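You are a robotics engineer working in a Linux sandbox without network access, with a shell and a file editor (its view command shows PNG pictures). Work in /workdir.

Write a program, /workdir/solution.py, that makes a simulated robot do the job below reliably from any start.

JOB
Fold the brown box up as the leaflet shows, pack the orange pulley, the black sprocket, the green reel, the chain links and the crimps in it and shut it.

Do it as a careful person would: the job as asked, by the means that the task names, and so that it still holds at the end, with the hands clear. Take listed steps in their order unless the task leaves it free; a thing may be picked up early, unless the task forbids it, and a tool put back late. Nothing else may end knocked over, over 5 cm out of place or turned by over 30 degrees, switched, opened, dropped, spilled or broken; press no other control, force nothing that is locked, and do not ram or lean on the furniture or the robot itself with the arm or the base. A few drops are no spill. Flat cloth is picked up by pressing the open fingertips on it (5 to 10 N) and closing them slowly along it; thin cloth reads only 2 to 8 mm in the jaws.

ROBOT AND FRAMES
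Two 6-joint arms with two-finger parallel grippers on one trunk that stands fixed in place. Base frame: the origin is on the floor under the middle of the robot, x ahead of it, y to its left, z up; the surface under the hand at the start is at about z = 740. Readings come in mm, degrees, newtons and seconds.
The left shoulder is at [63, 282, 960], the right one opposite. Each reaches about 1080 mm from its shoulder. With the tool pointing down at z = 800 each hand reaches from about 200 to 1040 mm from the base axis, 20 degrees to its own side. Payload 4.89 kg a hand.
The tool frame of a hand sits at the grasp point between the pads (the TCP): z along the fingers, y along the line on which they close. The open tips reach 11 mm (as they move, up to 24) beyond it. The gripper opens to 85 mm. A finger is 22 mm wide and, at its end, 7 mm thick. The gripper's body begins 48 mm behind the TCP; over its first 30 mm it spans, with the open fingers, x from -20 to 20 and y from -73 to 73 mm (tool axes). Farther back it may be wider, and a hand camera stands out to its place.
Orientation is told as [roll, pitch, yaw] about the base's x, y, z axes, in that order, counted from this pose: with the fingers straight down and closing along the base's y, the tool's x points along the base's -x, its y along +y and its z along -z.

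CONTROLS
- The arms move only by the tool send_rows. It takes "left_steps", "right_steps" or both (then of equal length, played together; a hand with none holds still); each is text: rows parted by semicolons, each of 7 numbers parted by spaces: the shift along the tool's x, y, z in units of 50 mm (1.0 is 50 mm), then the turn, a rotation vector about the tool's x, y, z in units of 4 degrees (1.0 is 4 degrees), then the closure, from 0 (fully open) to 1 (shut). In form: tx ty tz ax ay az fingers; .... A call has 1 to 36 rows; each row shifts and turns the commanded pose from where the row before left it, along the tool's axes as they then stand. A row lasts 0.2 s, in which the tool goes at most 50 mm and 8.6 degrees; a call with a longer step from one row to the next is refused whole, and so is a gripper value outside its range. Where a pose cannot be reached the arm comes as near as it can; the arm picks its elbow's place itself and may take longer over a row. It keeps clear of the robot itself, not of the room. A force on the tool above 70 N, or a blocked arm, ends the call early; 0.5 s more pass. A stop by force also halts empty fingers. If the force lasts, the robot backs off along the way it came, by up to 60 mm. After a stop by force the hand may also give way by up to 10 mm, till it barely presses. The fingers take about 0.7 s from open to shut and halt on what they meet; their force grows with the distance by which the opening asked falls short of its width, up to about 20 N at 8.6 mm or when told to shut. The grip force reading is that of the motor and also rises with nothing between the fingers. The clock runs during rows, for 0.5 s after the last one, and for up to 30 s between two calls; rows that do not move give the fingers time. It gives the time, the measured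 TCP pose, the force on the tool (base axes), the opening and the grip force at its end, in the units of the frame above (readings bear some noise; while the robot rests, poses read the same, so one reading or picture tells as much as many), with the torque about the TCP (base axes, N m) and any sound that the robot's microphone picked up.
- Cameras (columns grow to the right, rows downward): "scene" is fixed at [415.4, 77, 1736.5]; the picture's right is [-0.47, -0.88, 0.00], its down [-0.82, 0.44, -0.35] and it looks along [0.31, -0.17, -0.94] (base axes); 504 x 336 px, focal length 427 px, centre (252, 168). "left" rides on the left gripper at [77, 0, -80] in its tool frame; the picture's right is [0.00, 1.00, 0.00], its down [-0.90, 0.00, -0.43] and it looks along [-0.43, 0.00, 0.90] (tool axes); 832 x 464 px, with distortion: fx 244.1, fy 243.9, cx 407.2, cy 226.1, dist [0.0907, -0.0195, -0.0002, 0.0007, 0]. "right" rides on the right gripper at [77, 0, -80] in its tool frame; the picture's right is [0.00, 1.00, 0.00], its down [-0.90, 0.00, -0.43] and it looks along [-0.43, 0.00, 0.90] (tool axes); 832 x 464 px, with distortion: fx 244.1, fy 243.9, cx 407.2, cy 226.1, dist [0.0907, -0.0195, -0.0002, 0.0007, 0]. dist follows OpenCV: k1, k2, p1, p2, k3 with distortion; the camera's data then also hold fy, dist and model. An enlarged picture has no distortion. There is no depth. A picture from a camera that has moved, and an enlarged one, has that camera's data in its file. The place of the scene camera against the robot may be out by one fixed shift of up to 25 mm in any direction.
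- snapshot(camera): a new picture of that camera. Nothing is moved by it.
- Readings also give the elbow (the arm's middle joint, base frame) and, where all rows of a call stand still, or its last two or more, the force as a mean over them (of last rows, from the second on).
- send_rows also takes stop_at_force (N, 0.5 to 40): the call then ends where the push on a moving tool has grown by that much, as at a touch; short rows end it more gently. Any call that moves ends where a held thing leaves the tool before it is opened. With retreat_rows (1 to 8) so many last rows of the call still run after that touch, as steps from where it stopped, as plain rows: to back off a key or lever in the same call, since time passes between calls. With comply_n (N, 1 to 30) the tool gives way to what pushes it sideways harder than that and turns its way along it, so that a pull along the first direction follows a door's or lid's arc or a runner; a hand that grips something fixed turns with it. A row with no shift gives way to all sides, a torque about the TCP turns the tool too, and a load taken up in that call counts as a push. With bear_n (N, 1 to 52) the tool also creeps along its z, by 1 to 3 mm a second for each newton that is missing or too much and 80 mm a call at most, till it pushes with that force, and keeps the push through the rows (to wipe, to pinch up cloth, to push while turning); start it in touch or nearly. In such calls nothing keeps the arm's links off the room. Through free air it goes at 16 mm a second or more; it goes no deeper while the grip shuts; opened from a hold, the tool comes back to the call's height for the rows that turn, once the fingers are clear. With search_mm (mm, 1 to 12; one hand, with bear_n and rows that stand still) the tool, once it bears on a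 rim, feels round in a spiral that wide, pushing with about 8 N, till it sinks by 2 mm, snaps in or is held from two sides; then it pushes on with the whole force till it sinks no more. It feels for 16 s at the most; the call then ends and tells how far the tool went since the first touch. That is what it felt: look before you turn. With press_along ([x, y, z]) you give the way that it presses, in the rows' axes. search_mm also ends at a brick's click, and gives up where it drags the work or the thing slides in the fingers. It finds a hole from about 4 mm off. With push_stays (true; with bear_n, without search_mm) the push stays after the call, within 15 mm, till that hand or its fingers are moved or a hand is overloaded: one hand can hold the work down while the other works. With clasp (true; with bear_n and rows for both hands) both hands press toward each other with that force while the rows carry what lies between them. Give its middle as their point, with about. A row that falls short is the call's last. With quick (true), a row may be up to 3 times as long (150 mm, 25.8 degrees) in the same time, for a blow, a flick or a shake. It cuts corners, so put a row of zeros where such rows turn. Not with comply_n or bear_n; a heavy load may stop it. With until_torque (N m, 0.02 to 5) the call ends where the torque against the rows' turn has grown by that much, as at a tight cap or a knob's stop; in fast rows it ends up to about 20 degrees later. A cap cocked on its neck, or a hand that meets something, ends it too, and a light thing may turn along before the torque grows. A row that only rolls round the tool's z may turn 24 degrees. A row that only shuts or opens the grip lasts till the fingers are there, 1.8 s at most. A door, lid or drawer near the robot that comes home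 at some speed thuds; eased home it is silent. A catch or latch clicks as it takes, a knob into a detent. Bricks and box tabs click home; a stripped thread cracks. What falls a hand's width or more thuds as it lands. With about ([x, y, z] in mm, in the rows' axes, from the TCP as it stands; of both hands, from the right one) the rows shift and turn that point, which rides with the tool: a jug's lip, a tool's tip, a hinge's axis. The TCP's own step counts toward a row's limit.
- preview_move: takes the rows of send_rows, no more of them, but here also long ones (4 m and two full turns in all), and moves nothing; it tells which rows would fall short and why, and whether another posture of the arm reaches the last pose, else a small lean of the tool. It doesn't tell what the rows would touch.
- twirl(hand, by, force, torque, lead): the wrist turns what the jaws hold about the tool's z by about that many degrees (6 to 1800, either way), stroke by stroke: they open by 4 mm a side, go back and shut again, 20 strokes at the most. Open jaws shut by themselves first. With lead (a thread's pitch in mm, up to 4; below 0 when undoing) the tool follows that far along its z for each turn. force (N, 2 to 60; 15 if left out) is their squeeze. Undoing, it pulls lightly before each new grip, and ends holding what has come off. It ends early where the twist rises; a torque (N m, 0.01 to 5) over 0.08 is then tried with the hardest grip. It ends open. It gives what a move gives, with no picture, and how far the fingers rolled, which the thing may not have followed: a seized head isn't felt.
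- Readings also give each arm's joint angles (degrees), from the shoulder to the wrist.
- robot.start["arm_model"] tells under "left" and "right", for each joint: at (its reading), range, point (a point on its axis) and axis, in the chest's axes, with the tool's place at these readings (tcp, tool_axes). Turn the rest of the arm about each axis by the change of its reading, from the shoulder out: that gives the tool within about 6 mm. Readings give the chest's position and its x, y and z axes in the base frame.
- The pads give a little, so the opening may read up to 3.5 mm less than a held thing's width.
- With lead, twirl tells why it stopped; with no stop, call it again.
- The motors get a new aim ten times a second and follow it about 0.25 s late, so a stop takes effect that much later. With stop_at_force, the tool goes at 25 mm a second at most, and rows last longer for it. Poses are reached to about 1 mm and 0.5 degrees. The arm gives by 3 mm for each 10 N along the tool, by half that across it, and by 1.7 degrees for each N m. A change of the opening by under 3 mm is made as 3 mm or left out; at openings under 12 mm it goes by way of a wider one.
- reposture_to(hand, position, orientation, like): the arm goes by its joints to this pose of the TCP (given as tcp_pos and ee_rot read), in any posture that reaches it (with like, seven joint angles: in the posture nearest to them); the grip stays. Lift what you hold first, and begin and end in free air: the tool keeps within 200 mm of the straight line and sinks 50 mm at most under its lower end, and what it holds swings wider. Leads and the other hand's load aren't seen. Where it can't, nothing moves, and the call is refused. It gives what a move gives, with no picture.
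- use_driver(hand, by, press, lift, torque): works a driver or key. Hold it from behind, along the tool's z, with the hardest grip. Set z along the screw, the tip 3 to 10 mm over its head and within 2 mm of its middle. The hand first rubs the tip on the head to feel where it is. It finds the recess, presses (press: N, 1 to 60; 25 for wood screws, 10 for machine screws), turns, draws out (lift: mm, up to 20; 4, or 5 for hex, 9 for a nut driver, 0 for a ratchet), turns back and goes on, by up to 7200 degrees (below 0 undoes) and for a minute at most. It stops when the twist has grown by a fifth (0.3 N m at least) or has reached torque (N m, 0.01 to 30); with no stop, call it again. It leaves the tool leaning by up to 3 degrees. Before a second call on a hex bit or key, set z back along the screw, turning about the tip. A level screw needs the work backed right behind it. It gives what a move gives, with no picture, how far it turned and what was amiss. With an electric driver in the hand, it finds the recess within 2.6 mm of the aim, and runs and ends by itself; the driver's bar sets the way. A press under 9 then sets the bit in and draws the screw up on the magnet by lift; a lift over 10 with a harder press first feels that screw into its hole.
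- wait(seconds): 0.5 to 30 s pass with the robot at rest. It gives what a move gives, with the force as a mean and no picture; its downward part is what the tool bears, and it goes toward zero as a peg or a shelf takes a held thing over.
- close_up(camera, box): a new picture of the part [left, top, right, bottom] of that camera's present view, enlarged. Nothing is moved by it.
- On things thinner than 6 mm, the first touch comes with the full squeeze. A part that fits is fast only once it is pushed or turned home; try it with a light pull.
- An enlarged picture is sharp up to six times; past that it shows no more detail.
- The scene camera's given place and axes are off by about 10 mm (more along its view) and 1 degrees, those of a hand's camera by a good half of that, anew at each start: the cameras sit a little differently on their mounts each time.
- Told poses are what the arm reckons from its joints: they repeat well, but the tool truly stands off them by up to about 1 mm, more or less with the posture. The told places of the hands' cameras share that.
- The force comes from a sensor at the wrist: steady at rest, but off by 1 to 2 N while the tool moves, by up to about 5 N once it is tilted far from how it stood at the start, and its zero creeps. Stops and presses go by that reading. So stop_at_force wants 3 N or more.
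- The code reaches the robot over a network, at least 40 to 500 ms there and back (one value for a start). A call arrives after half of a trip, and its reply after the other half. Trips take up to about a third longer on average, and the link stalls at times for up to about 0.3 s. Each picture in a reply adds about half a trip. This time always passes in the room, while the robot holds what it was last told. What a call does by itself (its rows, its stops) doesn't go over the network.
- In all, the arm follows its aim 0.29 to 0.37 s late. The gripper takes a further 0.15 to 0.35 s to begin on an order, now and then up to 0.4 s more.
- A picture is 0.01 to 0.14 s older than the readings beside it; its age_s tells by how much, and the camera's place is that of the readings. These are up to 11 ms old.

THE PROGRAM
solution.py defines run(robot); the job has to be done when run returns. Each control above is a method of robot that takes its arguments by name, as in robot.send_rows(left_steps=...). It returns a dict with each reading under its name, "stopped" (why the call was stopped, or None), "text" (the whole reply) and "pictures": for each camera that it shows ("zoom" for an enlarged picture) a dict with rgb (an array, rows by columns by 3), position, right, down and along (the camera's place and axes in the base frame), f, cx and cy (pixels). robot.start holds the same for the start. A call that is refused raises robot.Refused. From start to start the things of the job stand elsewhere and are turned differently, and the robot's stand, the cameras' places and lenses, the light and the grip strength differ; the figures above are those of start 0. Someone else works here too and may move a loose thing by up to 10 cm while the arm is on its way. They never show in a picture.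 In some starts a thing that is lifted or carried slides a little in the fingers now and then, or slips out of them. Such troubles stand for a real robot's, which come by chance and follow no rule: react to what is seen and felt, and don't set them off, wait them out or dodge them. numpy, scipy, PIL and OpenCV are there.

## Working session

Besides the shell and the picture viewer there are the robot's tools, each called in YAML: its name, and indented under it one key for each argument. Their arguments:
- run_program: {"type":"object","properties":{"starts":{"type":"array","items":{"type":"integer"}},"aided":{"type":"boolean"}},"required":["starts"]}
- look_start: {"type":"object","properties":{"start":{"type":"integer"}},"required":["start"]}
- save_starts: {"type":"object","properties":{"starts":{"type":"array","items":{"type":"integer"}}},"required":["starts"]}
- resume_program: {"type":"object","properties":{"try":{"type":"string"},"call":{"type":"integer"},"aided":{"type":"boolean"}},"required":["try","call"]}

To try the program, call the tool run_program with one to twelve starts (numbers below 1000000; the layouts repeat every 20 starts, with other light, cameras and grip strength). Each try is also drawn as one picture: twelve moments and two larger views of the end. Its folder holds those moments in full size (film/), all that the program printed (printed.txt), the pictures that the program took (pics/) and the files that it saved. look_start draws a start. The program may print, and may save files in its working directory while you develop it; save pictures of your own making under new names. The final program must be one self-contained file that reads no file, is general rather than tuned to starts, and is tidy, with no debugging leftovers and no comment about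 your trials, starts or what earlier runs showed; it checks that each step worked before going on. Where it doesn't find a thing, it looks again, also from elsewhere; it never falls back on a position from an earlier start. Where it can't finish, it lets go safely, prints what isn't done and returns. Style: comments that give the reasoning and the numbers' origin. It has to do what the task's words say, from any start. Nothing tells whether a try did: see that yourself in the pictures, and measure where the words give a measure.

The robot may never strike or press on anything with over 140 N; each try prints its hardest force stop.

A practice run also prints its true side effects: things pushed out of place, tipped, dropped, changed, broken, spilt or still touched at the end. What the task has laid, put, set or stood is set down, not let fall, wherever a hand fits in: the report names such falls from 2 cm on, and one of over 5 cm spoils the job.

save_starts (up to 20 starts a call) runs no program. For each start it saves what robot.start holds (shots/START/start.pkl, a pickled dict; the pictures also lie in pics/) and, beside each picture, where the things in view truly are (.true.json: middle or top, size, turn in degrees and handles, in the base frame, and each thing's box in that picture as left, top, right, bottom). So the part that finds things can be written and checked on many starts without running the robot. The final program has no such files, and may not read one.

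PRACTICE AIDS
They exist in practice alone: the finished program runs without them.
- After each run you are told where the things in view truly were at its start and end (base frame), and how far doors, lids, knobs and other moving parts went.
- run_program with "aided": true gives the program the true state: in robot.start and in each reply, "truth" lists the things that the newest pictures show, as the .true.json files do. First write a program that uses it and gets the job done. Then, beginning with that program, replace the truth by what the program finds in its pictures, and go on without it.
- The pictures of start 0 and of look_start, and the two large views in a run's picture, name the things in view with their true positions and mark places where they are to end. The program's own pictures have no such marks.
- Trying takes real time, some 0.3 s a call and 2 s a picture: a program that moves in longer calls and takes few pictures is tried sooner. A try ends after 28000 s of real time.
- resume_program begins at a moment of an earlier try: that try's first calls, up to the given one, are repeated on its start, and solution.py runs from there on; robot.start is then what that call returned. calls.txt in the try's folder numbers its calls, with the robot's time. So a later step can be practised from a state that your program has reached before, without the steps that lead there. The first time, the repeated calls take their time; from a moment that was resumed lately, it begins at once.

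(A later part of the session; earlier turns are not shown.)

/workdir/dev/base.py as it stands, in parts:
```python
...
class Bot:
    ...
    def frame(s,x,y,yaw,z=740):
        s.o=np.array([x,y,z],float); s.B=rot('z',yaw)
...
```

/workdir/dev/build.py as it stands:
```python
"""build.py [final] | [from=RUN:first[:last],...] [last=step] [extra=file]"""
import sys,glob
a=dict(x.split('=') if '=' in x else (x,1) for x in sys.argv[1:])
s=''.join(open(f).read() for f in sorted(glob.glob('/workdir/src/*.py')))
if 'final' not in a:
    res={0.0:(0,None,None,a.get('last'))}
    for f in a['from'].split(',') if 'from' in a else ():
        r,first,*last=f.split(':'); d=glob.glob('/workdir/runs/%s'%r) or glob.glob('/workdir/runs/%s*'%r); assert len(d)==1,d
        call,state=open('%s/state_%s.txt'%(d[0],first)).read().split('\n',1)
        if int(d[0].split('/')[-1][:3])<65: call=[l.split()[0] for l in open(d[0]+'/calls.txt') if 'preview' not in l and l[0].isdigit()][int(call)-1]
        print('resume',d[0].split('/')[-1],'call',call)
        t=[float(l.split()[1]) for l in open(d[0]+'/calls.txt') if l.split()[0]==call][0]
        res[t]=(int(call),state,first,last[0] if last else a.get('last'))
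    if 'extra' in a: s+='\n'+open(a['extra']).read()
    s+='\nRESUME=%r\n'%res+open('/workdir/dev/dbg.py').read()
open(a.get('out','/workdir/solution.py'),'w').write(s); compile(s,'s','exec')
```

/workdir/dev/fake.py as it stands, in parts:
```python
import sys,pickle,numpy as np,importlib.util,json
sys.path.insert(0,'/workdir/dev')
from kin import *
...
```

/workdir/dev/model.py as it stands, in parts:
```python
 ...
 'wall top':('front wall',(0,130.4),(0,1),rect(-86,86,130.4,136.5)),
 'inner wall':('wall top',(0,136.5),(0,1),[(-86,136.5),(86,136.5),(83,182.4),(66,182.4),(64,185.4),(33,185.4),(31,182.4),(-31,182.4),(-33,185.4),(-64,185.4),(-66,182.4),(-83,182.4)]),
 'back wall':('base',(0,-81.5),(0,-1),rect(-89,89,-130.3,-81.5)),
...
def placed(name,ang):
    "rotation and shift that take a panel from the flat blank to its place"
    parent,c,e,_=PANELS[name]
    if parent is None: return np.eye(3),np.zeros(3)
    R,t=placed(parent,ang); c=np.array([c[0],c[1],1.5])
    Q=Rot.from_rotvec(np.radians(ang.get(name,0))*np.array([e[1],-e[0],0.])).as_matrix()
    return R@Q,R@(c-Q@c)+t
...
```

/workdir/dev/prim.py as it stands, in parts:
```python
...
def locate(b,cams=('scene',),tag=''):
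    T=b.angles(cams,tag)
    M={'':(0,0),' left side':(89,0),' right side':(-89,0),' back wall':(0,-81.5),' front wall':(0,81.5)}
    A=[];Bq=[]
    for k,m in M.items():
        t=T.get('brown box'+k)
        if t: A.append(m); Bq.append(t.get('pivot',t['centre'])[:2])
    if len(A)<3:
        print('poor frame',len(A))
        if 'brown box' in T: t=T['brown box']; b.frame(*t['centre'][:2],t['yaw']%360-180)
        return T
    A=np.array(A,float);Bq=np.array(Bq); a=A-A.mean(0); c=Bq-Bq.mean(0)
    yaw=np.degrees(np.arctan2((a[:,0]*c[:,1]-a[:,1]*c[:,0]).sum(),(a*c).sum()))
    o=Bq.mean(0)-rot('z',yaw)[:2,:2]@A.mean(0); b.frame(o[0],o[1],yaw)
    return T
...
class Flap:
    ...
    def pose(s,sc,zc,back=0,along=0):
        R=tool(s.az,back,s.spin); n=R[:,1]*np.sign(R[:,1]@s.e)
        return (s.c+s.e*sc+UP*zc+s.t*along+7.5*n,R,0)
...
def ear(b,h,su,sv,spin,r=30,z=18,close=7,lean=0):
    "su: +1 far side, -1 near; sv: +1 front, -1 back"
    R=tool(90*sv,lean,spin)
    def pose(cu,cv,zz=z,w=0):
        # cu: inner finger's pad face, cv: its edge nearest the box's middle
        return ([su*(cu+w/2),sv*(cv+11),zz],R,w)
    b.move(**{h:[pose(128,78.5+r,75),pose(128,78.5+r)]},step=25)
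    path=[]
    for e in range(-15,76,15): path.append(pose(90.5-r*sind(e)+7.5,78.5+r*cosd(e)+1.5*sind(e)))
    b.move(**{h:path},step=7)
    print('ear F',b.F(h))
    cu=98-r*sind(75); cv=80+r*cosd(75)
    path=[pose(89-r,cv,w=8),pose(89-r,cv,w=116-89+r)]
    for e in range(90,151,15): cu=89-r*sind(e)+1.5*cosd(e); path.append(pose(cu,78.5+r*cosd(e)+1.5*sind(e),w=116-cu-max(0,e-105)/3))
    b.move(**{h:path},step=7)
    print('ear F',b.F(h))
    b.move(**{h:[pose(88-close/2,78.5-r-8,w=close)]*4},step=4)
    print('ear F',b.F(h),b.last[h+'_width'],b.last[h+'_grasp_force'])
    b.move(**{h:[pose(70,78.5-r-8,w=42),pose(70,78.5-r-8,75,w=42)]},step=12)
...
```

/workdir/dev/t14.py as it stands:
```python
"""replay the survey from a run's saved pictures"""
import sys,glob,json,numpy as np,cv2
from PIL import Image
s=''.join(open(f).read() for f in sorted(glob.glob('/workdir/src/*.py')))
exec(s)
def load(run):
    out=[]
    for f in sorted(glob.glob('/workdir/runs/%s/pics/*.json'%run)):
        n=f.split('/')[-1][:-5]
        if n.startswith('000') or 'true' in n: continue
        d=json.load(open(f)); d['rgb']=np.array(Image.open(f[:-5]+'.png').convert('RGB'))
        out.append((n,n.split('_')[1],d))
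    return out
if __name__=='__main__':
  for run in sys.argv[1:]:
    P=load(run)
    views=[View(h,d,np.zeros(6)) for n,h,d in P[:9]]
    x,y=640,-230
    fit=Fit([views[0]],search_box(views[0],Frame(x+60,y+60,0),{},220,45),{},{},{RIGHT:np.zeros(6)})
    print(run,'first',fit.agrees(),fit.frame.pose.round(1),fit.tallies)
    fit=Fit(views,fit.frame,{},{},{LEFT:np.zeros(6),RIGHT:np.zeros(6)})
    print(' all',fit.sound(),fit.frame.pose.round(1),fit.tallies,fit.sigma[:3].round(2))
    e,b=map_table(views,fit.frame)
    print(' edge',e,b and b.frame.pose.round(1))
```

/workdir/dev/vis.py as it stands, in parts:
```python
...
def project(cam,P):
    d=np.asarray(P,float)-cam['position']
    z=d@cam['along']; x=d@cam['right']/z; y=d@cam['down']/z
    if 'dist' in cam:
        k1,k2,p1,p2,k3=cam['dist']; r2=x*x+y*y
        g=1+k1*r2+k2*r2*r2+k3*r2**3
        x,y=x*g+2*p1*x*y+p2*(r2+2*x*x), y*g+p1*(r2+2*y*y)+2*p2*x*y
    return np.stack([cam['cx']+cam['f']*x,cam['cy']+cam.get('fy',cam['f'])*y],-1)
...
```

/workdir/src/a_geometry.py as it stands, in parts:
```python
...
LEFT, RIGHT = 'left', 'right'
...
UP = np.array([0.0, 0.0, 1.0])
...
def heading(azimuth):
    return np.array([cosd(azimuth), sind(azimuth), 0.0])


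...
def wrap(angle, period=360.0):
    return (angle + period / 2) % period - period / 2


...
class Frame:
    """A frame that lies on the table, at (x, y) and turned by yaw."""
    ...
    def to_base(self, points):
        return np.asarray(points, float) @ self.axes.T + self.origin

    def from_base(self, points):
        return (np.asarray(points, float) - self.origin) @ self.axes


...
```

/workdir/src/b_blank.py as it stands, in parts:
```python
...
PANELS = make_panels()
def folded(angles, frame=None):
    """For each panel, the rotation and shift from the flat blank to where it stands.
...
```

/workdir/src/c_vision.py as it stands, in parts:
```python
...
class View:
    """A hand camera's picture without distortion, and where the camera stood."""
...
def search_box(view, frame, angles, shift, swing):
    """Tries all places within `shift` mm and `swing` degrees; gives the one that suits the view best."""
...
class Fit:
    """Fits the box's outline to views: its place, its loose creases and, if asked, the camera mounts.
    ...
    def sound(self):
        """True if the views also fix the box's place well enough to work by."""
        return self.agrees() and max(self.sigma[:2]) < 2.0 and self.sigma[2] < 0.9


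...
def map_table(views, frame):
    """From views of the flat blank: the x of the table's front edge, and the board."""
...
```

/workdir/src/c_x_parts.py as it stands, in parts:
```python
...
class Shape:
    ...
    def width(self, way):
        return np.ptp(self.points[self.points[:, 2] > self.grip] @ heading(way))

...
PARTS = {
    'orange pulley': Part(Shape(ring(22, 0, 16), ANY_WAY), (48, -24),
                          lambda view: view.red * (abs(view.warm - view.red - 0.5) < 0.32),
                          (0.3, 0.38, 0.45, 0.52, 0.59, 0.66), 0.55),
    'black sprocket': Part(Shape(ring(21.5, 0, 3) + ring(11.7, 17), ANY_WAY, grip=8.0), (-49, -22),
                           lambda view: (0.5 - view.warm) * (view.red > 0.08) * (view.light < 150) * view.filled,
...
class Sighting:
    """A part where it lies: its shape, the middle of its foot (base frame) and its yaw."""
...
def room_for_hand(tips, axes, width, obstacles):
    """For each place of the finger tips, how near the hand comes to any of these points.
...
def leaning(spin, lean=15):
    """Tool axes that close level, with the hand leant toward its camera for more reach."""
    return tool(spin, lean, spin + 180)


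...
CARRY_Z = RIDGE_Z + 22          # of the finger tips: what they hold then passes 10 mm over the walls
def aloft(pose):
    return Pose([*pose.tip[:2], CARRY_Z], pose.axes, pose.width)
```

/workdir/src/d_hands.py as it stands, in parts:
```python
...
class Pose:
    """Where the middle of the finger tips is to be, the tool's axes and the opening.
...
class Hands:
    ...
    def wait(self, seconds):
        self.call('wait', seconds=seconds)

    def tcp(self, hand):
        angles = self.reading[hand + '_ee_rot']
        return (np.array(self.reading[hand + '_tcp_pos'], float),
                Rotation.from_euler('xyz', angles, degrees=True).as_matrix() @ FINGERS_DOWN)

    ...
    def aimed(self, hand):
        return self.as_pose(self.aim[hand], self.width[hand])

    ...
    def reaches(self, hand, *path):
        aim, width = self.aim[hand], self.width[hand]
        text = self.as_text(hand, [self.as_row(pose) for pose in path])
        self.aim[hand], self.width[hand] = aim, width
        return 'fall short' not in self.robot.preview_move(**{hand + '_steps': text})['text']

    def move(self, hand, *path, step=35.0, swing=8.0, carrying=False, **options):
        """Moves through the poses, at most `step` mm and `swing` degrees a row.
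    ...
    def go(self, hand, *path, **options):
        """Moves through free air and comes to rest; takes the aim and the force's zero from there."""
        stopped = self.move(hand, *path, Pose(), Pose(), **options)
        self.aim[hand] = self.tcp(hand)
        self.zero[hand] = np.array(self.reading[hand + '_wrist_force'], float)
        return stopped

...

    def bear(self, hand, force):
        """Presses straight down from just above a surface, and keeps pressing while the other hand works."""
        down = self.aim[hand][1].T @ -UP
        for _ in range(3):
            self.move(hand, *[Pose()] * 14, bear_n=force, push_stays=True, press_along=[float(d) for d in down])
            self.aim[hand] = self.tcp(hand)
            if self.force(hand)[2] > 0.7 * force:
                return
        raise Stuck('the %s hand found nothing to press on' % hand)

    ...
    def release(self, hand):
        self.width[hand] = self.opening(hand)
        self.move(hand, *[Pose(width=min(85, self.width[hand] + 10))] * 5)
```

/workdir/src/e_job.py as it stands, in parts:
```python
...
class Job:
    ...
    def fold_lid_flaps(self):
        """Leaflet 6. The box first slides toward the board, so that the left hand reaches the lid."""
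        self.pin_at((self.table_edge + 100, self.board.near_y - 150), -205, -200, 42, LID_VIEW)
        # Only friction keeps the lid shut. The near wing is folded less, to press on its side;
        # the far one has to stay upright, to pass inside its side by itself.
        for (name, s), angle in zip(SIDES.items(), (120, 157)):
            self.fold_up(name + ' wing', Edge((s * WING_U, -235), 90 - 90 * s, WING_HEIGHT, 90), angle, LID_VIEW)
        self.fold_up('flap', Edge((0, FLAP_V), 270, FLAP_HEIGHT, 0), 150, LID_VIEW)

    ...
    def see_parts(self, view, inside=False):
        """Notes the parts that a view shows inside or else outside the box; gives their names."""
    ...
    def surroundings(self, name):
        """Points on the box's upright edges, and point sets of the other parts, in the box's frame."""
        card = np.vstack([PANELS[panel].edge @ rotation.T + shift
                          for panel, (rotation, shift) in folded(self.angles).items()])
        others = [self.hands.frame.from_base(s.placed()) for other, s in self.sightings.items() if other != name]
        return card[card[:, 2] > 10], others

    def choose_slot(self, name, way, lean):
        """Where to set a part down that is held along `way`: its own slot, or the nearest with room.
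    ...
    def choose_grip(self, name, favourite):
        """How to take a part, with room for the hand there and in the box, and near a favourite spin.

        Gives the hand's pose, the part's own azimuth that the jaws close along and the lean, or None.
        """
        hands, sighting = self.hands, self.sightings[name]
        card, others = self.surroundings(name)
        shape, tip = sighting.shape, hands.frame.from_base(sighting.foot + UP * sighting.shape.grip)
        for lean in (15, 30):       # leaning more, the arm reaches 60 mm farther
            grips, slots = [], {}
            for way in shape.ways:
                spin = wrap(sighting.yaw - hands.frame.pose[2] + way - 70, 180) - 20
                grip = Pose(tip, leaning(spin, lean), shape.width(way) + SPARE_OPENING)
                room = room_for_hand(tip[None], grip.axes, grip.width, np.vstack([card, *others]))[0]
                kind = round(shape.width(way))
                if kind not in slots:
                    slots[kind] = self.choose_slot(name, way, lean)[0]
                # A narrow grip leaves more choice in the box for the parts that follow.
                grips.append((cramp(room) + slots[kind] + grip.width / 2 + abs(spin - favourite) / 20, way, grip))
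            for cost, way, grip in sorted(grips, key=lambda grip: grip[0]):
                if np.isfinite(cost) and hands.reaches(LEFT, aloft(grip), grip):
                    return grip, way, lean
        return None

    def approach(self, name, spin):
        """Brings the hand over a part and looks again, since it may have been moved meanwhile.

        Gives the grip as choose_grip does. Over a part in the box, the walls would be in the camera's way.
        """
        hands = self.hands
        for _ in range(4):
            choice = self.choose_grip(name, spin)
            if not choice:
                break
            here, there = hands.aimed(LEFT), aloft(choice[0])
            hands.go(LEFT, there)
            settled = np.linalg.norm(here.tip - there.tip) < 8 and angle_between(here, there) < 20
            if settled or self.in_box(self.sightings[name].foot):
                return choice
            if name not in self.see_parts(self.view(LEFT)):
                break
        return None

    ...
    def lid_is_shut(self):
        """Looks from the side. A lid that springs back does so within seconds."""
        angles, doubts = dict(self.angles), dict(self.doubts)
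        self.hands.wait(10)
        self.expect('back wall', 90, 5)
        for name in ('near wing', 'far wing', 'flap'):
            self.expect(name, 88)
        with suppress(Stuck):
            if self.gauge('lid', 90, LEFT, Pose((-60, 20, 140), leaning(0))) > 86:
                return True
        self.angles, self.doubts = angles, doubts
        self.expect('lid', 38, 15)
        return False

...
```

```bash
cd /workdir && cat > dev/t25.py <<'EOF'
"""replay start 217's packing views offline"""
import sys; sys.path.insert(0,'/workdir/dev')
from t14 import *
np.set_printoptions(precision=1,suppress=True,linewidth=200)
P=load('080_start217')
views=[View(h,d,np.zeros(6)) for n,h,d in P[:9]]
fit=Fit([views[0]],search_box(views[0],Frame(700,-170,0),{},220,45),{},{},{RIGHT:np.zeros(6)})
fit=Fit(views,fit.frame,{},{},{LEFT:np.zeros(6),RIGHT:np.zeros(6)})
mounts=fit.mounts; edge,board=map_table(views,fit.frame)
print(mounts,edge,board.frame.pose)
import pickle; pickle.dump((mounts,edge,board.frame.pose),open('/workdir/dev/s217.pkl','wb'))
class R:
    start=dict(left_ee_rot=[0,0,0],right_ee_rot=[0,0,0],left_tcp_pos=[0,0,0],right_tcp_pos=[0,0,0],left_width=60,right_width=0)
job=Job(R()); job.mounts=mounts; job.table_edge=edge; job.board=board
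job.hands.frame=Frame(633,-102,0); job.hands.reaches=lambda *a:True
job.angles={'front wall':89.5,'ridge':82,'inner wall':97,'near side':89,'far side':89,'near front ear':90,'far front ear':90,'near back ear':110,'far back ear':110,'near wing':65,'far wing':88,'flap':85,'back wall':43,'lid':4}
job.doubts={'back wall':10,'lid':6,'near wing':10,'far wing':10,'flap':10,'near back ear':10,'far back ear':10}
for n,h,d in P:
    if int(n[:3])<383: continue
    v=View(h,d,mounts[h])
    if n[:3]=='383':
        f=Fit([v],job.hands.frame,job.angles,job.doubts); print(f.sound(),f.frame.pose,f.angles); job.hands.frame=f.frame; job.angles=f.angles
    ax=np.array([d['right'],d['down'],d['along']])
    # tool from camera
    C=np.array([[0,1,0],[-.9,0,-.43],[-.43,0,.9]]); C/=np.linalg.norm(C,axis=1)[:,None]
    T=ax.T@C; pos=np.array(d['position'])-T@[77,0,-80]
    job.hands.tcp=lambda hand:(pos,T)
    if n[:3]=='383': job.see_parts(v,True)
    s=job.see_parts(v)
    if 'crimps' in s:
        S=job.sightings['crimps']; print(n,job.hands.frame.from_base(S.foot),round(S.yaw),PARTS['crimps'].shapes.index(S.shape),end=' ')
        card,others=job.surroundings('crimps'); tip=job.hands.frame.from_base(S.foot+UP*S.shape.grip)
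        for lean in (15,30):
            for way in S.shape.ways:
                spin=wrap(S.yaw-job.hands.frame.pose[2]+way-70,180)-20
                print('l%d w%d s%.0f room %.1f slot %.0f|'%(lean,way,spin,room_for_hand(tip[None],leaning(spin,lean),S.shape.width(way)+14,np.vstack([card,*others]))[0],job.choose_slot('crimps',way,lean)[0]),end='')
        print()
    else: print(n,'-')
EOF
python3 dev/t25.py
```

```text
{'left': array([ -0.6,  -2.1, -11.6,  -0.4,  -0.1,  -0.7]), 'right': array([-3.3, -1.8,  5.3,  0.4, -0.1,  0.2])} 531.0 [750.  126.8  -0.7]
True [ 633.  -102.7    0.5] {'front wall': 89.5, 'ridge': 82, 'inner wall': 97, 'near side': 89, 'far side': 89, 'near front ear': 90, 'far front ear': 90, 'near back ear': np.float64(112.40514286624834), 'far back ear': np.float64(102.68021214875381), 'near wing': np.float64(65.94100686297321), 'far wing': np.float64(87.9370520468488), 'flap': np.float64(86.30651834777468), 'back wall': np.float64(42.309245357767914), 'lid': np.float64(5.256929785864661)}
383_left -
385_left -
387_left -
389_left [ 59. 109.   0.] 334 0 l15 w0 s64 room 0.0 slot 7|l15 w90 s-26 room 0.0 slot 2|l30 w0 s64 room 0.0 slot 51|l30 w90 s-26 room 0.0 slot 10|
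391_left -
394_left -
396_left -
398_left [ 58.2 109.7   0. ] -25 0 l15 w0 s65 room 0.0 slot 7|l15 w90 s-25 room 0.0 slot 2|l30 w0 s65 room 0.0 slot 51|l30 w90 s-25 room 0.0 slot 10|
400_left -
402_left -
404_left -
406_left -
408_left [ 58.7 109.9   0. ] 335 0 l15 w0 s64 room 0.0 slot 7|l15 w90 s-26 room 0.0 slot 2|l30 w0 s64 room 0.0 slot 51|l30 w90 s-26 room 0.0 slot 10|
410_left -
412_left -
415_left -
417_left [ 58.2 110.    0. ] 156 0 l15 w0 s65 room 0.0 slot 7|l15 w90 s-25 room 0.0 slot 2|l30 w0 s65 room 0.0 slot 51|l30 w90 s-25 room 0.0 slot 10|
419_left -
421_left -
423_left -
425_left [ 60.1 107.8   0. ] -19 0 l15 w0 s-110 room 4.4 slot 7|l15 w90 s-20 room 0.0 slot 2|l30 w0 s-110 room 4.9 slot 51|l30 w90 s-20 room 0.0 slot 10|
428_left [ 58.1 108.8   0. ] 155 0 l15 w0 s64 room 0.0 slot 7|l15 w90 s-26 room 0.0 slot 2|l30 w0 s64 room 0.0 slot 51|l30 w90 s-26 room 0.0 slot 10|
430_left -
432_left -
434_left -
```

```bash
cd /workdir && cp -r src src_v4 && cat > dev/t26.py <<'EOF'
"""share of landing places near the walls without a grip"""
import sys; sys.path.insert(0,'/workdir/dev')
from t14 import *
ang={'front wall':89.5,'ridge':82,'inner wall':97,'near side':89,'far side':89,'near front ear':90,'far front ear':90,'near back ear':110,'far back ear':105,'near wing':65,'far wing':88,'flap':85,'back wall':43,'lid':4}
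card=np.vstack([PANELS[p].edge@r.T+s for p,(r,s) in folded(ang).items()]); card=card[card[:,2]>10]
rng=np.random.default_rng(0)
for where in ('outside front','inside front','inside far','inside near'):
  for name,part in PARTS.items():
    for k,shape in enumerate(part.shapes[:-1]):
        res=np.zeros(3); N=100
        for i in range(N):
            yaw=rng.uniform(0,360); P=Sighting(shape,(0,0,0),yaw).placed(); g=rng.uniform(0,15); t=rng.uniform(-45,45)
            foot={'outside front':(t,83+g-P[:,1].min(),0),'inside front':(t,73-g-P[:,1].max(),3),'inside far':(87-g-P[:,0].max(),t*.7,3),'inside near':(-87+g-P[:,0].min(),t*.7,3)}[where]
            tip=np.array(foot)+UP*shape.grip
            for j,leans in enumerate(((15,30),(15,30,-15),(15,30,-15,-30))):
                res[j]+=max(room_for_hand(tip[None],leaning(wrap(yaw+w-70,180)-20,l),shape.width(w)+14,card)[0] for w in shape.ways for l in leans)<=.5
        print(where,name,k,res/N)
EOF
python3 dev/t26.py
```

```text
outside front orange pulley 0 [0. 0. 0.]
outside front orange pulley 1 [0.54 0.32 0.3 ]
outside front black sprocket 0 [0. 0. 0.]
outside front black sprocket 1 [0.61 0.54 0.52]
outside front black sprocket 2 [0. 0. 0.]
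outside front green reel 0 [0. 0. 0.]
outside front green reel 1 [0.59 0.38 0.37]
outside front chain links 0 [0.19 0.06 0.  ]
outside front chain links 1 [0.61 0.35 0.35]
outside front crimps 0 [0.18 0.05 0.  ]
outside front crimps 1 [0.6  0.33 0.33]
inside front orange pulley 0 [0.43 0.05 0.02]
inside front orange pulley 1 [0.79 0.3  0.3 ]
inside front black sprocket 0 [0.07 0.   0.  ]
inside front black sprocket 1 [0.87 0.55 0.54]
inside front black sprocket 2 [0.23 0.   0.  ]
inside front green reel 0 [0.44 0.02 0.02]
inside front green reel 1 [0.72 0.24 0.24]
inside front chain links 0 [0.74 0.33 0.28]
inside front chain links 1 [0.69 0.29 0.29]
inside front crimps 0 [0.7  0.28 0.18]
inside front crimps 1 [0.78 0.28 0.28]
inside far orange pulley 0 [0.08 0.08 0.08]
inside far orange pulley 1 [0.31 0.31 0.31]
inside far black sprocket 0 [0. 0. 0.]
inside far black sprocket 1 [0.66 0.66 0.66]
inside far black sprocket 2 [0. 0. 0.]
inside far green reel 0 [0.04 0.04 0.04]
inside far green reel 1 [0.31 0.31 0.31]
inside far chain links 0 [0.42 0.42 0.42]
inside far chain links 1 [0.31 0.3  0.3 ]
inside far crimps 0 [0.25 0.24 0.24]
inside far crimps 1 [0.4  0.38 0.38]
inside near orange pulley 0 [0.92 0.11 0.03]
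inside near orange pulley 1 [0.93 0.3  0.3 ]
inside near black sprocket 0 [0.67 0.   0.  ]
inside near black sprocket 1 [0.99 0.65 0.58]
inside near black sprocket 2 [0.92 0.14 0.11]
inside near green reel 0 [0.85 0.19 0.1 ]
inside near green reel 1 [0.95 0.35 0.35]
inside near chain links 0 [0.93 0.33 0.32]
inside near chain links 1 [0.89 0.34 0.34]
inside near crimps 0 [0.97 0.32 0.28]
inside near crimps 1 [0.96 0.28 0.27]
```

```bash
cd /workdir && python3 - <<'EOF'
p='src/e_job.py'; s=open(p).read()
s=s.replace("""        for lean in (15, 30):       # leaning more, the arm reaches 60 mm farther
""","""        # Leaning more, the arm reaches 60 mm farther; leaning back, it clears a wall on the camera's side.
        for lean in (15, 30, -15):
""")
s=s.replace('''    def approach(self, name, spin):
        """Brings the hand over a part and looks again, since it may have been moved meanwhile.

        Gives the grip as choose_grip does. Over a part in the box, the walls would be in the camera's way.
        """
        hands = self.hands
        for _ in range(4):
            choice = self.choose_grip(name, spin)
            if not choice:
                break
''','''    def pull_clear(self, name):
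        """Drags a part that leaves the jaws no room 20 mm toward open ground, under the shut finger tips."""
        hands, sighting = self.hands, self.sightings[name]
        card, others = self.surroundings(name)
        obstacles = np.vstack([card, *others])
        top = hands.frame.from_base(sighting.foot + UP * sighting.shape.points[:, 2].max())

        def clearance(point):
            return min(np.linalg.norm((obstacles - point)[:, :2], axis=1).min(),
                       hands.frame.to_base(point)[0] - self.table_edge)

        goal = max((top + 20 * heading(a) for a in range(0, 360, 15)), key=clearance)
        room, axes = max(((room_for_hand(np.array([top, goal]), axes, 0, obstacles).min(), axes)
                          for axes in (leaning(spin, lean) for spin in (-90, -45, 0, 45) for lean in (15, -15))),
                         key=lambda choice: choice[0])
        start = Pose(top, axes, 0)
        if room < 1 or not hands.reaches(LEFT, aloft(start), start):
            return
        hands.go(LEFT, aloft(start))
        if hands.move(LEFT, Pose(top - UP * 4), step=3, stop_at_force=4):
            # The pads hold better than the table does; 5 N is light enough for the small cartons.
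            hands.move(LEFT, *[Pose()] * 4, Pose([*goal[:2], hands.aimed(LEFT).tip[2]]), step=2,
                       bear_n=5, press_along=hands.downward(LEFT))
        hands.aim[LEFT] = hands.tcp(LEFT)
        hands.go(LEFT, aloft(hands.aimed(LEFT)), step=15)

    def approach(self, name, spin):
        """Brings the hand over a part and looks again, since it may have been moved meanwhile.

        Gives the grip as choose_grip does. Over a part in the box, the walls would be in the camera's way.
        """
        hands = self.hands
        for _ in range(4):
            choice = self.choose_grip(name, spin)
            if not choice:
                self.pull_clear(name)
                break
''')
open(p,'w').write(s)
p='src/d_hands.py'; s=open(p).read()
s=s.replace('''    def bear(self, hand, force):
        """Presses straight down from just above a surface, and keeps pressing while the other hand works."""
        down = self.aim[hand][1].T @ -UP
        for _ in range(3):
            self.move(hand, *[Pose()] * 14, bear_n=force, push_stays=True, press_along=[float(d) for d in down])
''','''    def downward(self, hand):
        """Straight down, in the tool's axes."""
        return (self.aim[hand][1].T @ -UP).tolist()

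    def bear(self, hand, force):
        """Presses straight down from just above a surface, and keeps pressing while the other hand works."""
        for _ in range(3):
            self.move(hand, *[Pose()] * 14, bear_n=force, push_stays=True, press_along=self.downward(hand))
''')
open(p,'w').write(s)
EOF
cat > dev/slip.py <<'EOF'

# dev: lets each part go once, near a wall
_carry=Job.carry
_rng=None
def carry(self,name,grip,way,lean):
    global _rng
    if _rng is None: _rng=np.random.default_rng(int(abs(self.hands.frame.pose[0]*1000))%100000)
    done=vars(self).setdefault('slipped',[])
    print('   carry',name,'lean',lean,'way',way,'from',grip.tip.round())
    if name in done: 
        r=_carry(self,name,grip,way,lean); print('   ->',r); return r
    done.append(name); hands=self.hands
    if hands.move(LEFT,Pose(aloft(grip).tip),step=12,carrying=True): return False
    v=_rng.uniform(84,112) if _rng.random()<SLIP_OUT else _rng.uniform(45,78)
    at=(_rng.uniform(-35,60),v,CARRY_Z); print('   SLIP',name,np.round(at))
    if hands.move(LEFT,Pose(at,leaning(_rng.uniform(-80,30),lean)),step=20,swing=6,carrying=True): return False
    hands.release(LEFT); hands.wait(1.5)
    return False
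Job.carry=carry
SLIP_OUT=0.7
_pull=Job.pull_clear
def pull_clear(self,name):
    print('   PULL',name,self.robot.n); _pull(self,name)
Job.pull_clear=pull_clear
EOF
ls runs/079_start17 runs/079_start5; python3 dev/build.py extra=dev/slip.py from=079_start17:pack,079_start5:pack,079_start206:pack,079_start1001:pack
```

```text
runs/079_start17:
calls.txt
film.png
printed.txt
solution.py
state_fold_back_ears.txt
state_fold_front_ears.txt
state_fold_front_wall.txt
state_fold_lid_flaps.txt
state_fold_sides.txt
state_pack.txt
state_raise_back_wall.txt
state_shut_lid.txt
state_survey.txt
trace.txt

runs/079_start5:
calls.txt
film.png
printed.txt
solution.py
state_fold_back_ears.txt
state_fold_front_ears.txt
state_fold_front_wall.txt
state_fold_lid_flaps.txt
state_fold_sides.txt
state_pack.txt
state_raise_back_wall.txt
state_shut_lid.txt
state_survey.txt
trace.txt
resume 079_start17 call 242
resume 079_start5 call 229
resume 079_start206 call 236
resume 079_start1001 call 239
```

resume_program:
  try: "079_start17"
  call: 242
  aided: true

```text
start 17: the program ran to its end; ended at 842 s after 87 calls; force stops 0; side effects: spare pulley was dropped, not set down; orange pulley was let fall 6 cm into its place; picture: runs/081_start17/film.png
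truly, at the start (base frame, mm): brown box middle [713.0, -193.0, 741.0], turned 169.0 degrees; orange pulley middle [665.0, 170.0, 758.0], turned -90.0 degrees; brown box inside top [712.0, -195.0, 743.0], turned 169.0 degrees; black sprocket middle [705.0, 90.0, 758.0], turned -90.0 degrees; green reel middle [750.0, 170.0, 759.0], turned -90.0 degrees; chain links middle [795.0, 90.0, 759.0], turned -90.0 degrees; crimps middle [840.0, 170.0, 759.0], turned -90.0 degrees; brown box back wall middle [692.0, -297.0, 741.0], turned to -0.0 degrees (shut 90.0, open 0.0); brown box right back ear middle [582.0, -275.0, 741.0], turned to 0.0 degrees (shut 90.0, open 0.0); brown box right side middle [602.0, -171.0, 741.0], turned to 0.0 degrees (shut 90.0, open 0.0); duster middle [824.0, 429.0, 760.0], its own corners [[754.0, 343.0, 741.0], [852.0, 386.0, 741.0], [919.0, 548.0, 758.0], [801.0, 362.0, 798.0]], 27% lying open; brown box lid middle [673.0, -395.0, 741.0], turned to 0.0 degrees (shut 90.0, open 0.0); goods board middle [750.0, 130.0, 745.0], turned -90.0 degrees; brown box right lid wing middle [572.0, -379.0, 741.0], turned to 0.0 degrees (shut 90.0, open 0.0); brown box left back ear middle [803.0, -318.0, 741.0], turned to 0.0 degrees (shut 90.0, open 0.0); brown box left side middle [824.0, -214.0, 741.0], turned to 0.0 degrees (shut 90.0, open 0.0)
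truly, at the end (base frame, mm): brown box middle [633.0, -98.0, 741.0], turned 180.0 degrees; orange pulley middle [597.0, 55.0, 748.0], turned 137.0 degrees; brown box inside top [633.0, -100.0, 743.0], turned 180.0 degrees; black sprocket middle [705.0, 90.0, 758.0], turned -90.0 degrees; green reel middle [750.0, 170.0, 759.0], turned -90.0 degrees; chain links middle [795.0, 90.0, 759.0], turned -90.0 degrees; crimps middle [840.0, 170.0, 759.0], turned -90.0 degrees; brown box lid flap middle [632.0, -306.0, 901.0], turned to 84.9 degrees (shut 90.0, open 0.0); brown box right lid wing middle [541.0, -257.0, 844.0], turned to 65.7 degrees (shut 90.0, open 0.0); duster middle [824.0, 429.0, 760.0], its own corners [[754.0, 343.0, 741.0], [852.0, 386.0, 741.0], [919.0, 548.0, 758.0], [801.0, 362.0, 798.0]], 27% lying open; brown box lid middle [633.0, -267.0, 830.0], turned to 4.5 degrees (shut 90.0, open 0.0); brown box left lid wing middle [718.0, -256.0, 845.0], turned to 87.4 degrees (shut 90.0, open 0.0); goods board middle [750.0, 130.0, 745.0], turned -90.0 degrees; brown box right back ear middle [570.0, -175.0, 766.0], turned to 93.1 degrees (shut 90.0, open 0.0); brown box back wall middle [633.0, -197.0, 758.0], turned to 42.6 degrees (shut 90.0, open 0.0); brown box left back ear middle [696.0, -174.0, 766.0], turned to 94.8 degrees (shut 90.0, open 0.0)
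truly, parts that move: brown box back wall turns from 90 (shut) to 0 (open) degrees: -0 at the start, -0.1 to 42.6 on the way, 42.6 at the end; brown box right back ear turns from 90 (shut) to 0 (open) degrees: 0 at the start, -9.5 to 172 on the way, 93.1 at the end; brown box right side turns from 90 (shut) to 0 (open) degrees: 0 at the start, -0.5 to 139.1 on the way, 88.7 at the end; brown box lid turns from 90 (shut) to 0 (open) degrees: 0 at the start, -2.8 to 16.8 on the way, 4.5 at the end; brown box right lid wing turns from 90 (shut) to 0 (open) degrees: 0 at the start, -3.8 to 112.4 on the way, 65.7 at the end; brown box left back ear turns from 90 (shut) to 0 (open) degrees: 0 at the start, -11.6 to 172 on the way, 94.8 at the end; brown box left side turns from 90 (shut) to 0 (open) degrees: 0 at the start, 0 to 140.1 on the way, 88.7 at the end; brown box front wall turns from 90 (shut) to 0 (open) degrees: -0 at the start, -0 to 90.7 on the way, 89.5 at the end
0 out pull LUMP(142,187,10) e181.8 y43 spro(72,188,10) e1.7 link(163,189,10) e1.6 y-1 crim(208,269,10) e1.6 y1
   PULL orange pulley 310
  316 l (153, 0) [632.7 -99.   -0.2] err [-0.4 -1.2 -0. ] 
    316 in
  318 l (124, 0) [633.2 -99.   -0.4] err [ 0.2 -1.  -0.4] 
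    318 in
  320 l (125, 0) [632.8 -99.4  -0.2] err [-0.4 -1.5 -0. ] 
    320 in
    322 out
    324 out pull LUMP(220,587,0) e503.2 y43 spro(72,188,10) e1.2 reel(116,269,10) e1.1 link(164,189,10) e2.8 y2 crim(209,270,10) e3.1 y-1
   > 326 ['transfer:1526', 'approach:1469'] the left forearm leant on something, up to 45 N
   > 326 ['transfer:1526', 'approach:1469'] stopped in row 10 (left hand): the arm was blocked (forearm on something outside); the com
Stopped: the left hand was stopped (stopped in row 10 (left hand): the arm was blocked (forearm on something outside); the commanded pose is now the measured one). Not done: pack, shut lid.
  329 end [632.8 -99.4  -0.2] err [-0.2 -1.1 -0.2] fw 89/87
calls 329 t 841.7 cpu 23
```

```bash
cd /workdir && cat runs/081_start17/printed.txt | cut -c1-200 | grep -v '^ *$'; ls runs/081_start17/pics | grep png | tr '\n' ' '; cat dev/mont.py
```

```text
== pack call 242 t 0
    245 out pull(31,268,10) e0.6 spro(71,188,10) e1.1 reel(115,268,10) e0.8 link(162,188,10) e1.8 y2 crim(208,269,10) e2.8 y-2
    248 out pull(28,268,10) e2.8
   carry orange pulley lean 15 way 75 from [ 28. 268.  15.]
   SLIP orange pulley [-23. 107.  74.]
  260 l (153, 0) [632.5 -99.   -0.1] err [-0.7 -1.1  0. ] ridge 82/80 flap 86/85 iw 97/98 fs 89/89 fw 90/90 fbe 97/95 ffe 90/90 ns 89/89 nw 66/66
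    260 in
  262 l (141, 0) [633.1 -99.   -0.4] err [ 0.1 -0.9 -0.4] nbe 97/93 lid 4/4 bw 44/43
    262 in
  264 l (123, 0) [632.6 -99.2  -0.2] err [-0.6 -1.3 -0.1] nfe 90/90
    264 in
    266 out spro(73,188,10) e1.9 reel(116,268,10) e1.4 link(165,189,10) e3.2 y-2
    268 out spro(72,189,10) e0.8 reel(116,268,10) e1.4 link(162,189,10) e1.0 y-1 crim(208,270,10) e2.1 y1
    270 out spro(72,188,10) e1.5 link(163,189,10) e1.5 y-1 crim(208,268,10) e2.6 y2
    272 out spro(73,188,10) e1.8 link(164,190,10) e2.0 y-1 crim(208,270,10) e1.6 y0
    274 out
    276 out spro(72,188,10) e1.0 reel(116,269,10) e1.0 link(164,189,10) e2.1 y-0 crim(209,270,10) e3.0 y-2
  278 l (154, 0) [632.6 -98.9  -0.1] err [-0.5 -1.   0.1] 
    278 in
  280 l (139, 0) [633.1 -98.7  -0.4] err [ 0.1 -0.6 -0.4] 
    280 in
  282 l (124, 0) [632.9 -99.2  -0.2] err [-0.2 -1.3 -0. ] 
    282 in
    284 out pull LUMP(140,185,10) e179.0 y46 spro(71,188,10) e1.0 reel(116,268,10) e1.6 link(162,189,10) e0.9 y-0 crim(208,270,10) e1.8 y1
   PULL orange pulley 284
  290 l (159, 0) [633.  -99.1  -0.2] err [-0.2 -1.3  0. ] 
    290 in
  292 l (129, 0) [633.4 -98.8  -0.4] err [ 0.4 -0.8 -0.4] 
    292 in
  294 l (124, 0) [632.7 -99.   -0.2] err [-0.5 -1.1 -0.1] 
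    294 in
    296 out spro(72,188,10) e1.6 link(163,188,10) e1.7 y-1 crim(208,268,10) e2.6 y2
    298 out pull LUMP(143,186,10) e181.8 y43 spro(72,188,10) e1.7 link(163,189,10) e1.8 y-1 crim(208,270,10) e1.6 y1
   PULL orange pulley 298
  304 l (156, 0) [632.7 -99.1  -0.1] err [-0.5 -1.2  0. ] 
    304 in
  306 l (124, 0) [633.2 -98.9  -0.4] err [ 0.2 -0.9 -0.4] 
    306 in
  308 l (124, 0) [632.9 -99.1  -0.2] err [-0.3 -1.3 -0. ] 
    308 in
    310 out pull LUMP(142,187,10) e181.8 y43 spro(72,188,10) e1.7 link(163,189,10) e1.6 y-1 crim(208,269,10) e1.6 y1
   PULL orange pulley 310
  316 l (153, 0) [632.7 -99.   -0.2] err [-0.4 -1.2 -0. ] 
    316 in
  318 l (124, 0) [633.2 -99.   -0.4] err [ 0.2 -1.  -0.4] 
    318 in
  320 l (125, 0) [632.8 -99.4  -0.2] err [-0.4 -1.5 -0. ] 
    320 in
    322 out
    324 out pull LUMP(220,587,0) e503.2 y43 spro(72,188,10) e1.2 reel(116,269,10) e1.1 link(164,189,10) e2.8 y2 crim(209,270,10) e3.1 y-1
   > 326 ['transfer:1526', 'approach:1469'] the left forearm leant on something, up to 45 N
   > 326 ['transfer:1526', 'approach:1469'] stopped in row 10 (left hand): the arm was blocked (forearm on something outside); the com
Stopped: the left hand was stopped (stopped in row 10 (left hand): the arm was blocked (forearm on something outside); the commanded pose is now the measured one). Not done: pack, shut lid.
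  329 end [632.8 -99.4  -0.2] err [-0.2 -1.1 -0.2] fw 89/87
calls 329 t 841.7 cpu 23
290_left.png 293_left.png 296_left.png 309_left.png 311_left.png 313_left.png 315_left.png 317_left.png 319_left.png 321_left.png 323_left.png 325_left.png 328_left.png 330_left.png 332_left.png 334_left.png 340_left.png 342_left.png 344_left.png 346_left.png 349_left.png 355_left.png 357_left.png 359_left.png 361_left.png 367_left.png 370_left.png 372_left.png 374_left.png 376_left.png 381_scene.png import sys,cv2,numpy as np
out=sys.argv[1]; cols=int(sys.argv[2]); W=int(sys.argv[3]); ims=[]
for f in sys.argv[4:]:
    im=cv2.imread(f); im=cv2.resize(im,(W,int(W*im.shape[0]/im.shape[1])),interpolation=cv2.INTER_AREA if W<im.shape[1] else cv2.INTER_CUBIC)
    cv2.putText(im,f.split('/')[-1][:-4],(4,14),0,0.5,(0,255,255),1); ims.append(im)
H=max(i.shape[0] for i in ims); ims=[np.pad(i,((0,H-i.shape[0]),(0,0),(0,0))) for i in ims]
while len(ims)%cols: ims.append(ims[0]*0)
cv2.imwrite(out,np.vstack([np.hstack(ims[i:i+cols]) for i in range(0,len(ims),cols)]))
```

View /workdir/runs/081_start17/film.png

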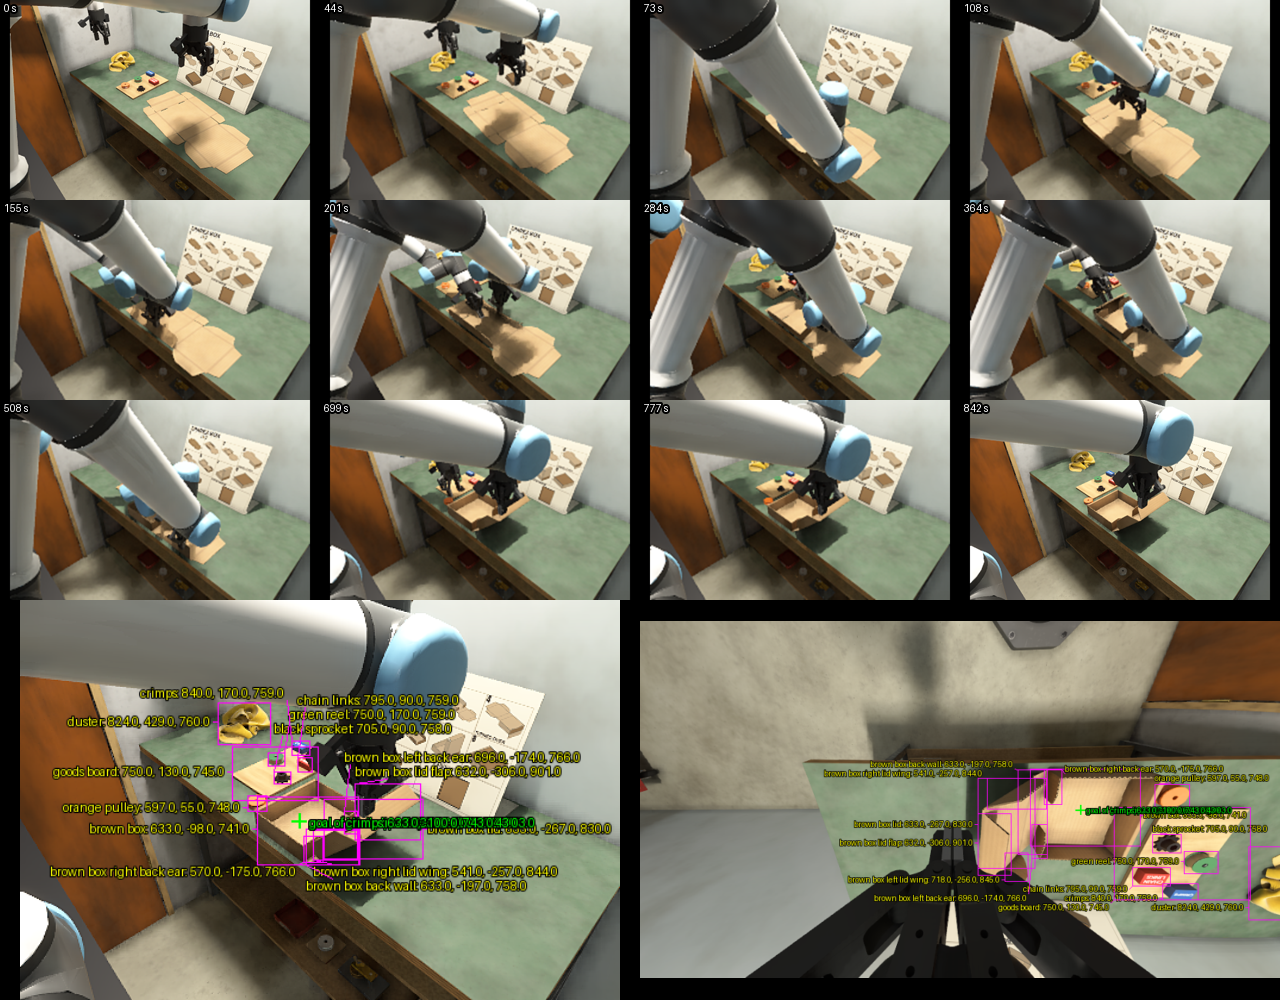

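```bash
cd /workdir && P=runs/081_start17/pics; python3 dev/mont.py pics/m.png 2 832 $P/315_left.png $P/317_left.png $P/319_left.png $P/323_left.png $P/325_left.png $P/376_left.png; sed -n 1,110p src/c_vision.py
```

```text
# ---------------------------------------------------------------- seeing the box
# Things are told apart by the logs of colour ratios, which shadows leave alone, counted from the
# green table's own values in the same picture:
#               red / green     red / blue
#     floor        +0.16           +0.1
#     card      +0.2 to +0.6    +0.3 to +0.9     (the more where card lights card)

def hues(rgb):
    return (np.log(rgb[..., 0] / rgb[..., k]) for k in (1, 2))


def true_colours(rgb):
    """The picture smoothed, with clipped channels rebuilt, and balanced so that the lit table is a grey of 150."""
    clipped = rgb > 249
    rgb = rgb + 4                   # black is to have no hue
    # A colour cast trades red for blue, so the table's excess of green over both stays at 0.24 to 0.4.
    red, warm = hues(cv2.GaussianBlur(rgb, (0, 0), 2))
    table = (abs(warm - 2 * red - 0.33) < 0.13) & (abs(warm) < 0.45) & (rgb[..., 1] > 50) & ~clipped.any(axis=2)
    gains = (1.14, 1.0, 1.2)        # those of an average camera
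    if table.sum() > 1000:
        tint = np.median(red[table]), np.median(warm[table])
        gains = np.exp([-tint[0], 0, tint[1] - tint[0]]) * 150 / np.percentile(rgb[table][:, 1], 80)
    r, g, b = cv2.split(rgb * np.float32(gains))
    # From card to wood to the pulley, green / blue grows from 1.1 to 1.5 and red / green from 1.3 to 2.
    # White paper, which clips in blue too, and the yellow duster are left alone.
    g = np.where(clipped[..., 1] & ~clipped[..., 2], np.maximum(g, 1.1 * b), g)
    r = np.where(clipped[..., 0] & (g < 1.55 * b), np.maximum(r, 1.13 * g * (g / b) ** 1.6), r)
    return cv2.GaussianBlur(cv2.merge([r, g, b]), (0, 0), 0.9)


class View:
    """A hand camera's picture without distortion, and where the camera stood."""

    def __init__(self, hand, picture, mount):
        self.hand = hand
        self.focal = np.array([picture['f'], picture.get('fy', picture['f'])])
        self.centre = np.array([picture['cx'], picture['cy']])
        matrix = np.diag([*self.focal, 1.0])
        matrix[:2, 2] = self.centre
        self.rgb = cv2.undistort(picture['rgb'].astype(np.float32), matrix,
                                 np.array(picture.get('dist', np.zeros(5)), float))
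        self.told_position = np.array(picture['position'], float)
        self.told_axes = np.array([picture['right'], picture['down'], picture['along']], float)
        self.set_mount(mount)

        self.smooth = true_colours(self.rgb)
        self.red, self.warm = hues(self.smooth)
        self.light = self.smooth[..., 1]
        self.filled = self.rgb.max(axis=2) > 1      # undistorting leaves a black border
        self.table = (abs(self.red) < 0.085) & (abs(self.warm) < 0.15) & (self.light > 30)
        self.card = (self.red > 0.13) & (self.red < 0.7) & (self.warm > 0.22) & (self.light > 32)
        self.backdrop = self.table | (self.warm < 0.18) & (self.light > 55)

    def set_mount(self, mount):
        """Corrects the told place by the mount's error: a shift (mm) and a turn (degrees)."""
        self.position = self.told_position + mount[:3] @ self.told_axes
        self.axes = Rotation.from_rotvec(np.radians(mount[3:])).as_matrix() @ self.told_axes

    def project(self, points):
        local = (points - self.position) @ self.axes.T
        return local[..., :2] / np.maximum(local[..., 2:], 10.0) * self.focal + self.centre

    def on_plane(self, pixels, z):
        """Where the rays of these pixels meet the level plane at height z."""
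        pixels = np.asarray(pixels, float)
        rays = np.concatenate([(pixels - self.centre) / self.focal, np.ones(pixels.shape[:-1] + (1,))], -1)
        rays = rays @ self.axes
        return self.position + rays * (z - self.position[2]) / np.minimum(rays[..., 2:], -0.05)

    @staticmethod
    def lookup(image, pixels):
        """The image's nearest values; zero outside it."""
        column, row = np.moveaxis(np.round(pixels).astype(int), -1, 0)
        inside = (column >= 0) & (column < image.shape[1]) & (row >= 0) & (row < image.shape[0])
        return image[np.where(inside, row, 0), np.where(inside, column, 0)] * inside

    def paint(self, polygons):
        """A mask of the picture, set where any of these polygons (base frame) would show."""
        mask = np.zeros(self.red.shape, np.uint8)
        for polygon in polygons:
            corners = np.clip(self.project(polygon), -2e4, 2e4)
            cv2.fillPoly(mask, [np.round(corners * 16).astype(np.int32)], 1, shift=4)
        return mask


class Outline:
    """Points of the box that should lie on its outline in a view, and where that is seen to run."""

    def __init__(self, view, places):
        self.view = view
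        covered = view.paint([face for name in PANELS for face in slab(name, places)])
        names, points, normals = [], [], []
        for index, (name, panel) in enumerate(PANELS.items()):
            rotation, shift = places[name]
            middle = panel.edge @ rotation.T + shift
            pixel = view.project(middle)
            along = view.project(middle + panel.tangent @ rotation.T) - pixel
            across = along[:, ::-1] * [1, -1] / np.maximum(np.linalg.norm(along, axis=1, keepdims=True), 1e-6)
            thickness = view.project(middle + rotation[:, 2]) - pixel
            for normal in (across, -across):
                # Of the edge's two faces, the one that stands farther out draws the outline.
                point = panel.edge + np.outer(np.sign((thickness * normal).sum(1)), UP * CARD / 2)
                rim = view.project(point @ rotation.T + shift)
                free = view.lookup(view.filled, rim)
                for distance in (2.5, 4.5):
                    free &= view.lookup(covered, rim + distance * normal) == 0
                names.append(np.full(free.sum(), index))
                points.append(point[free])
```

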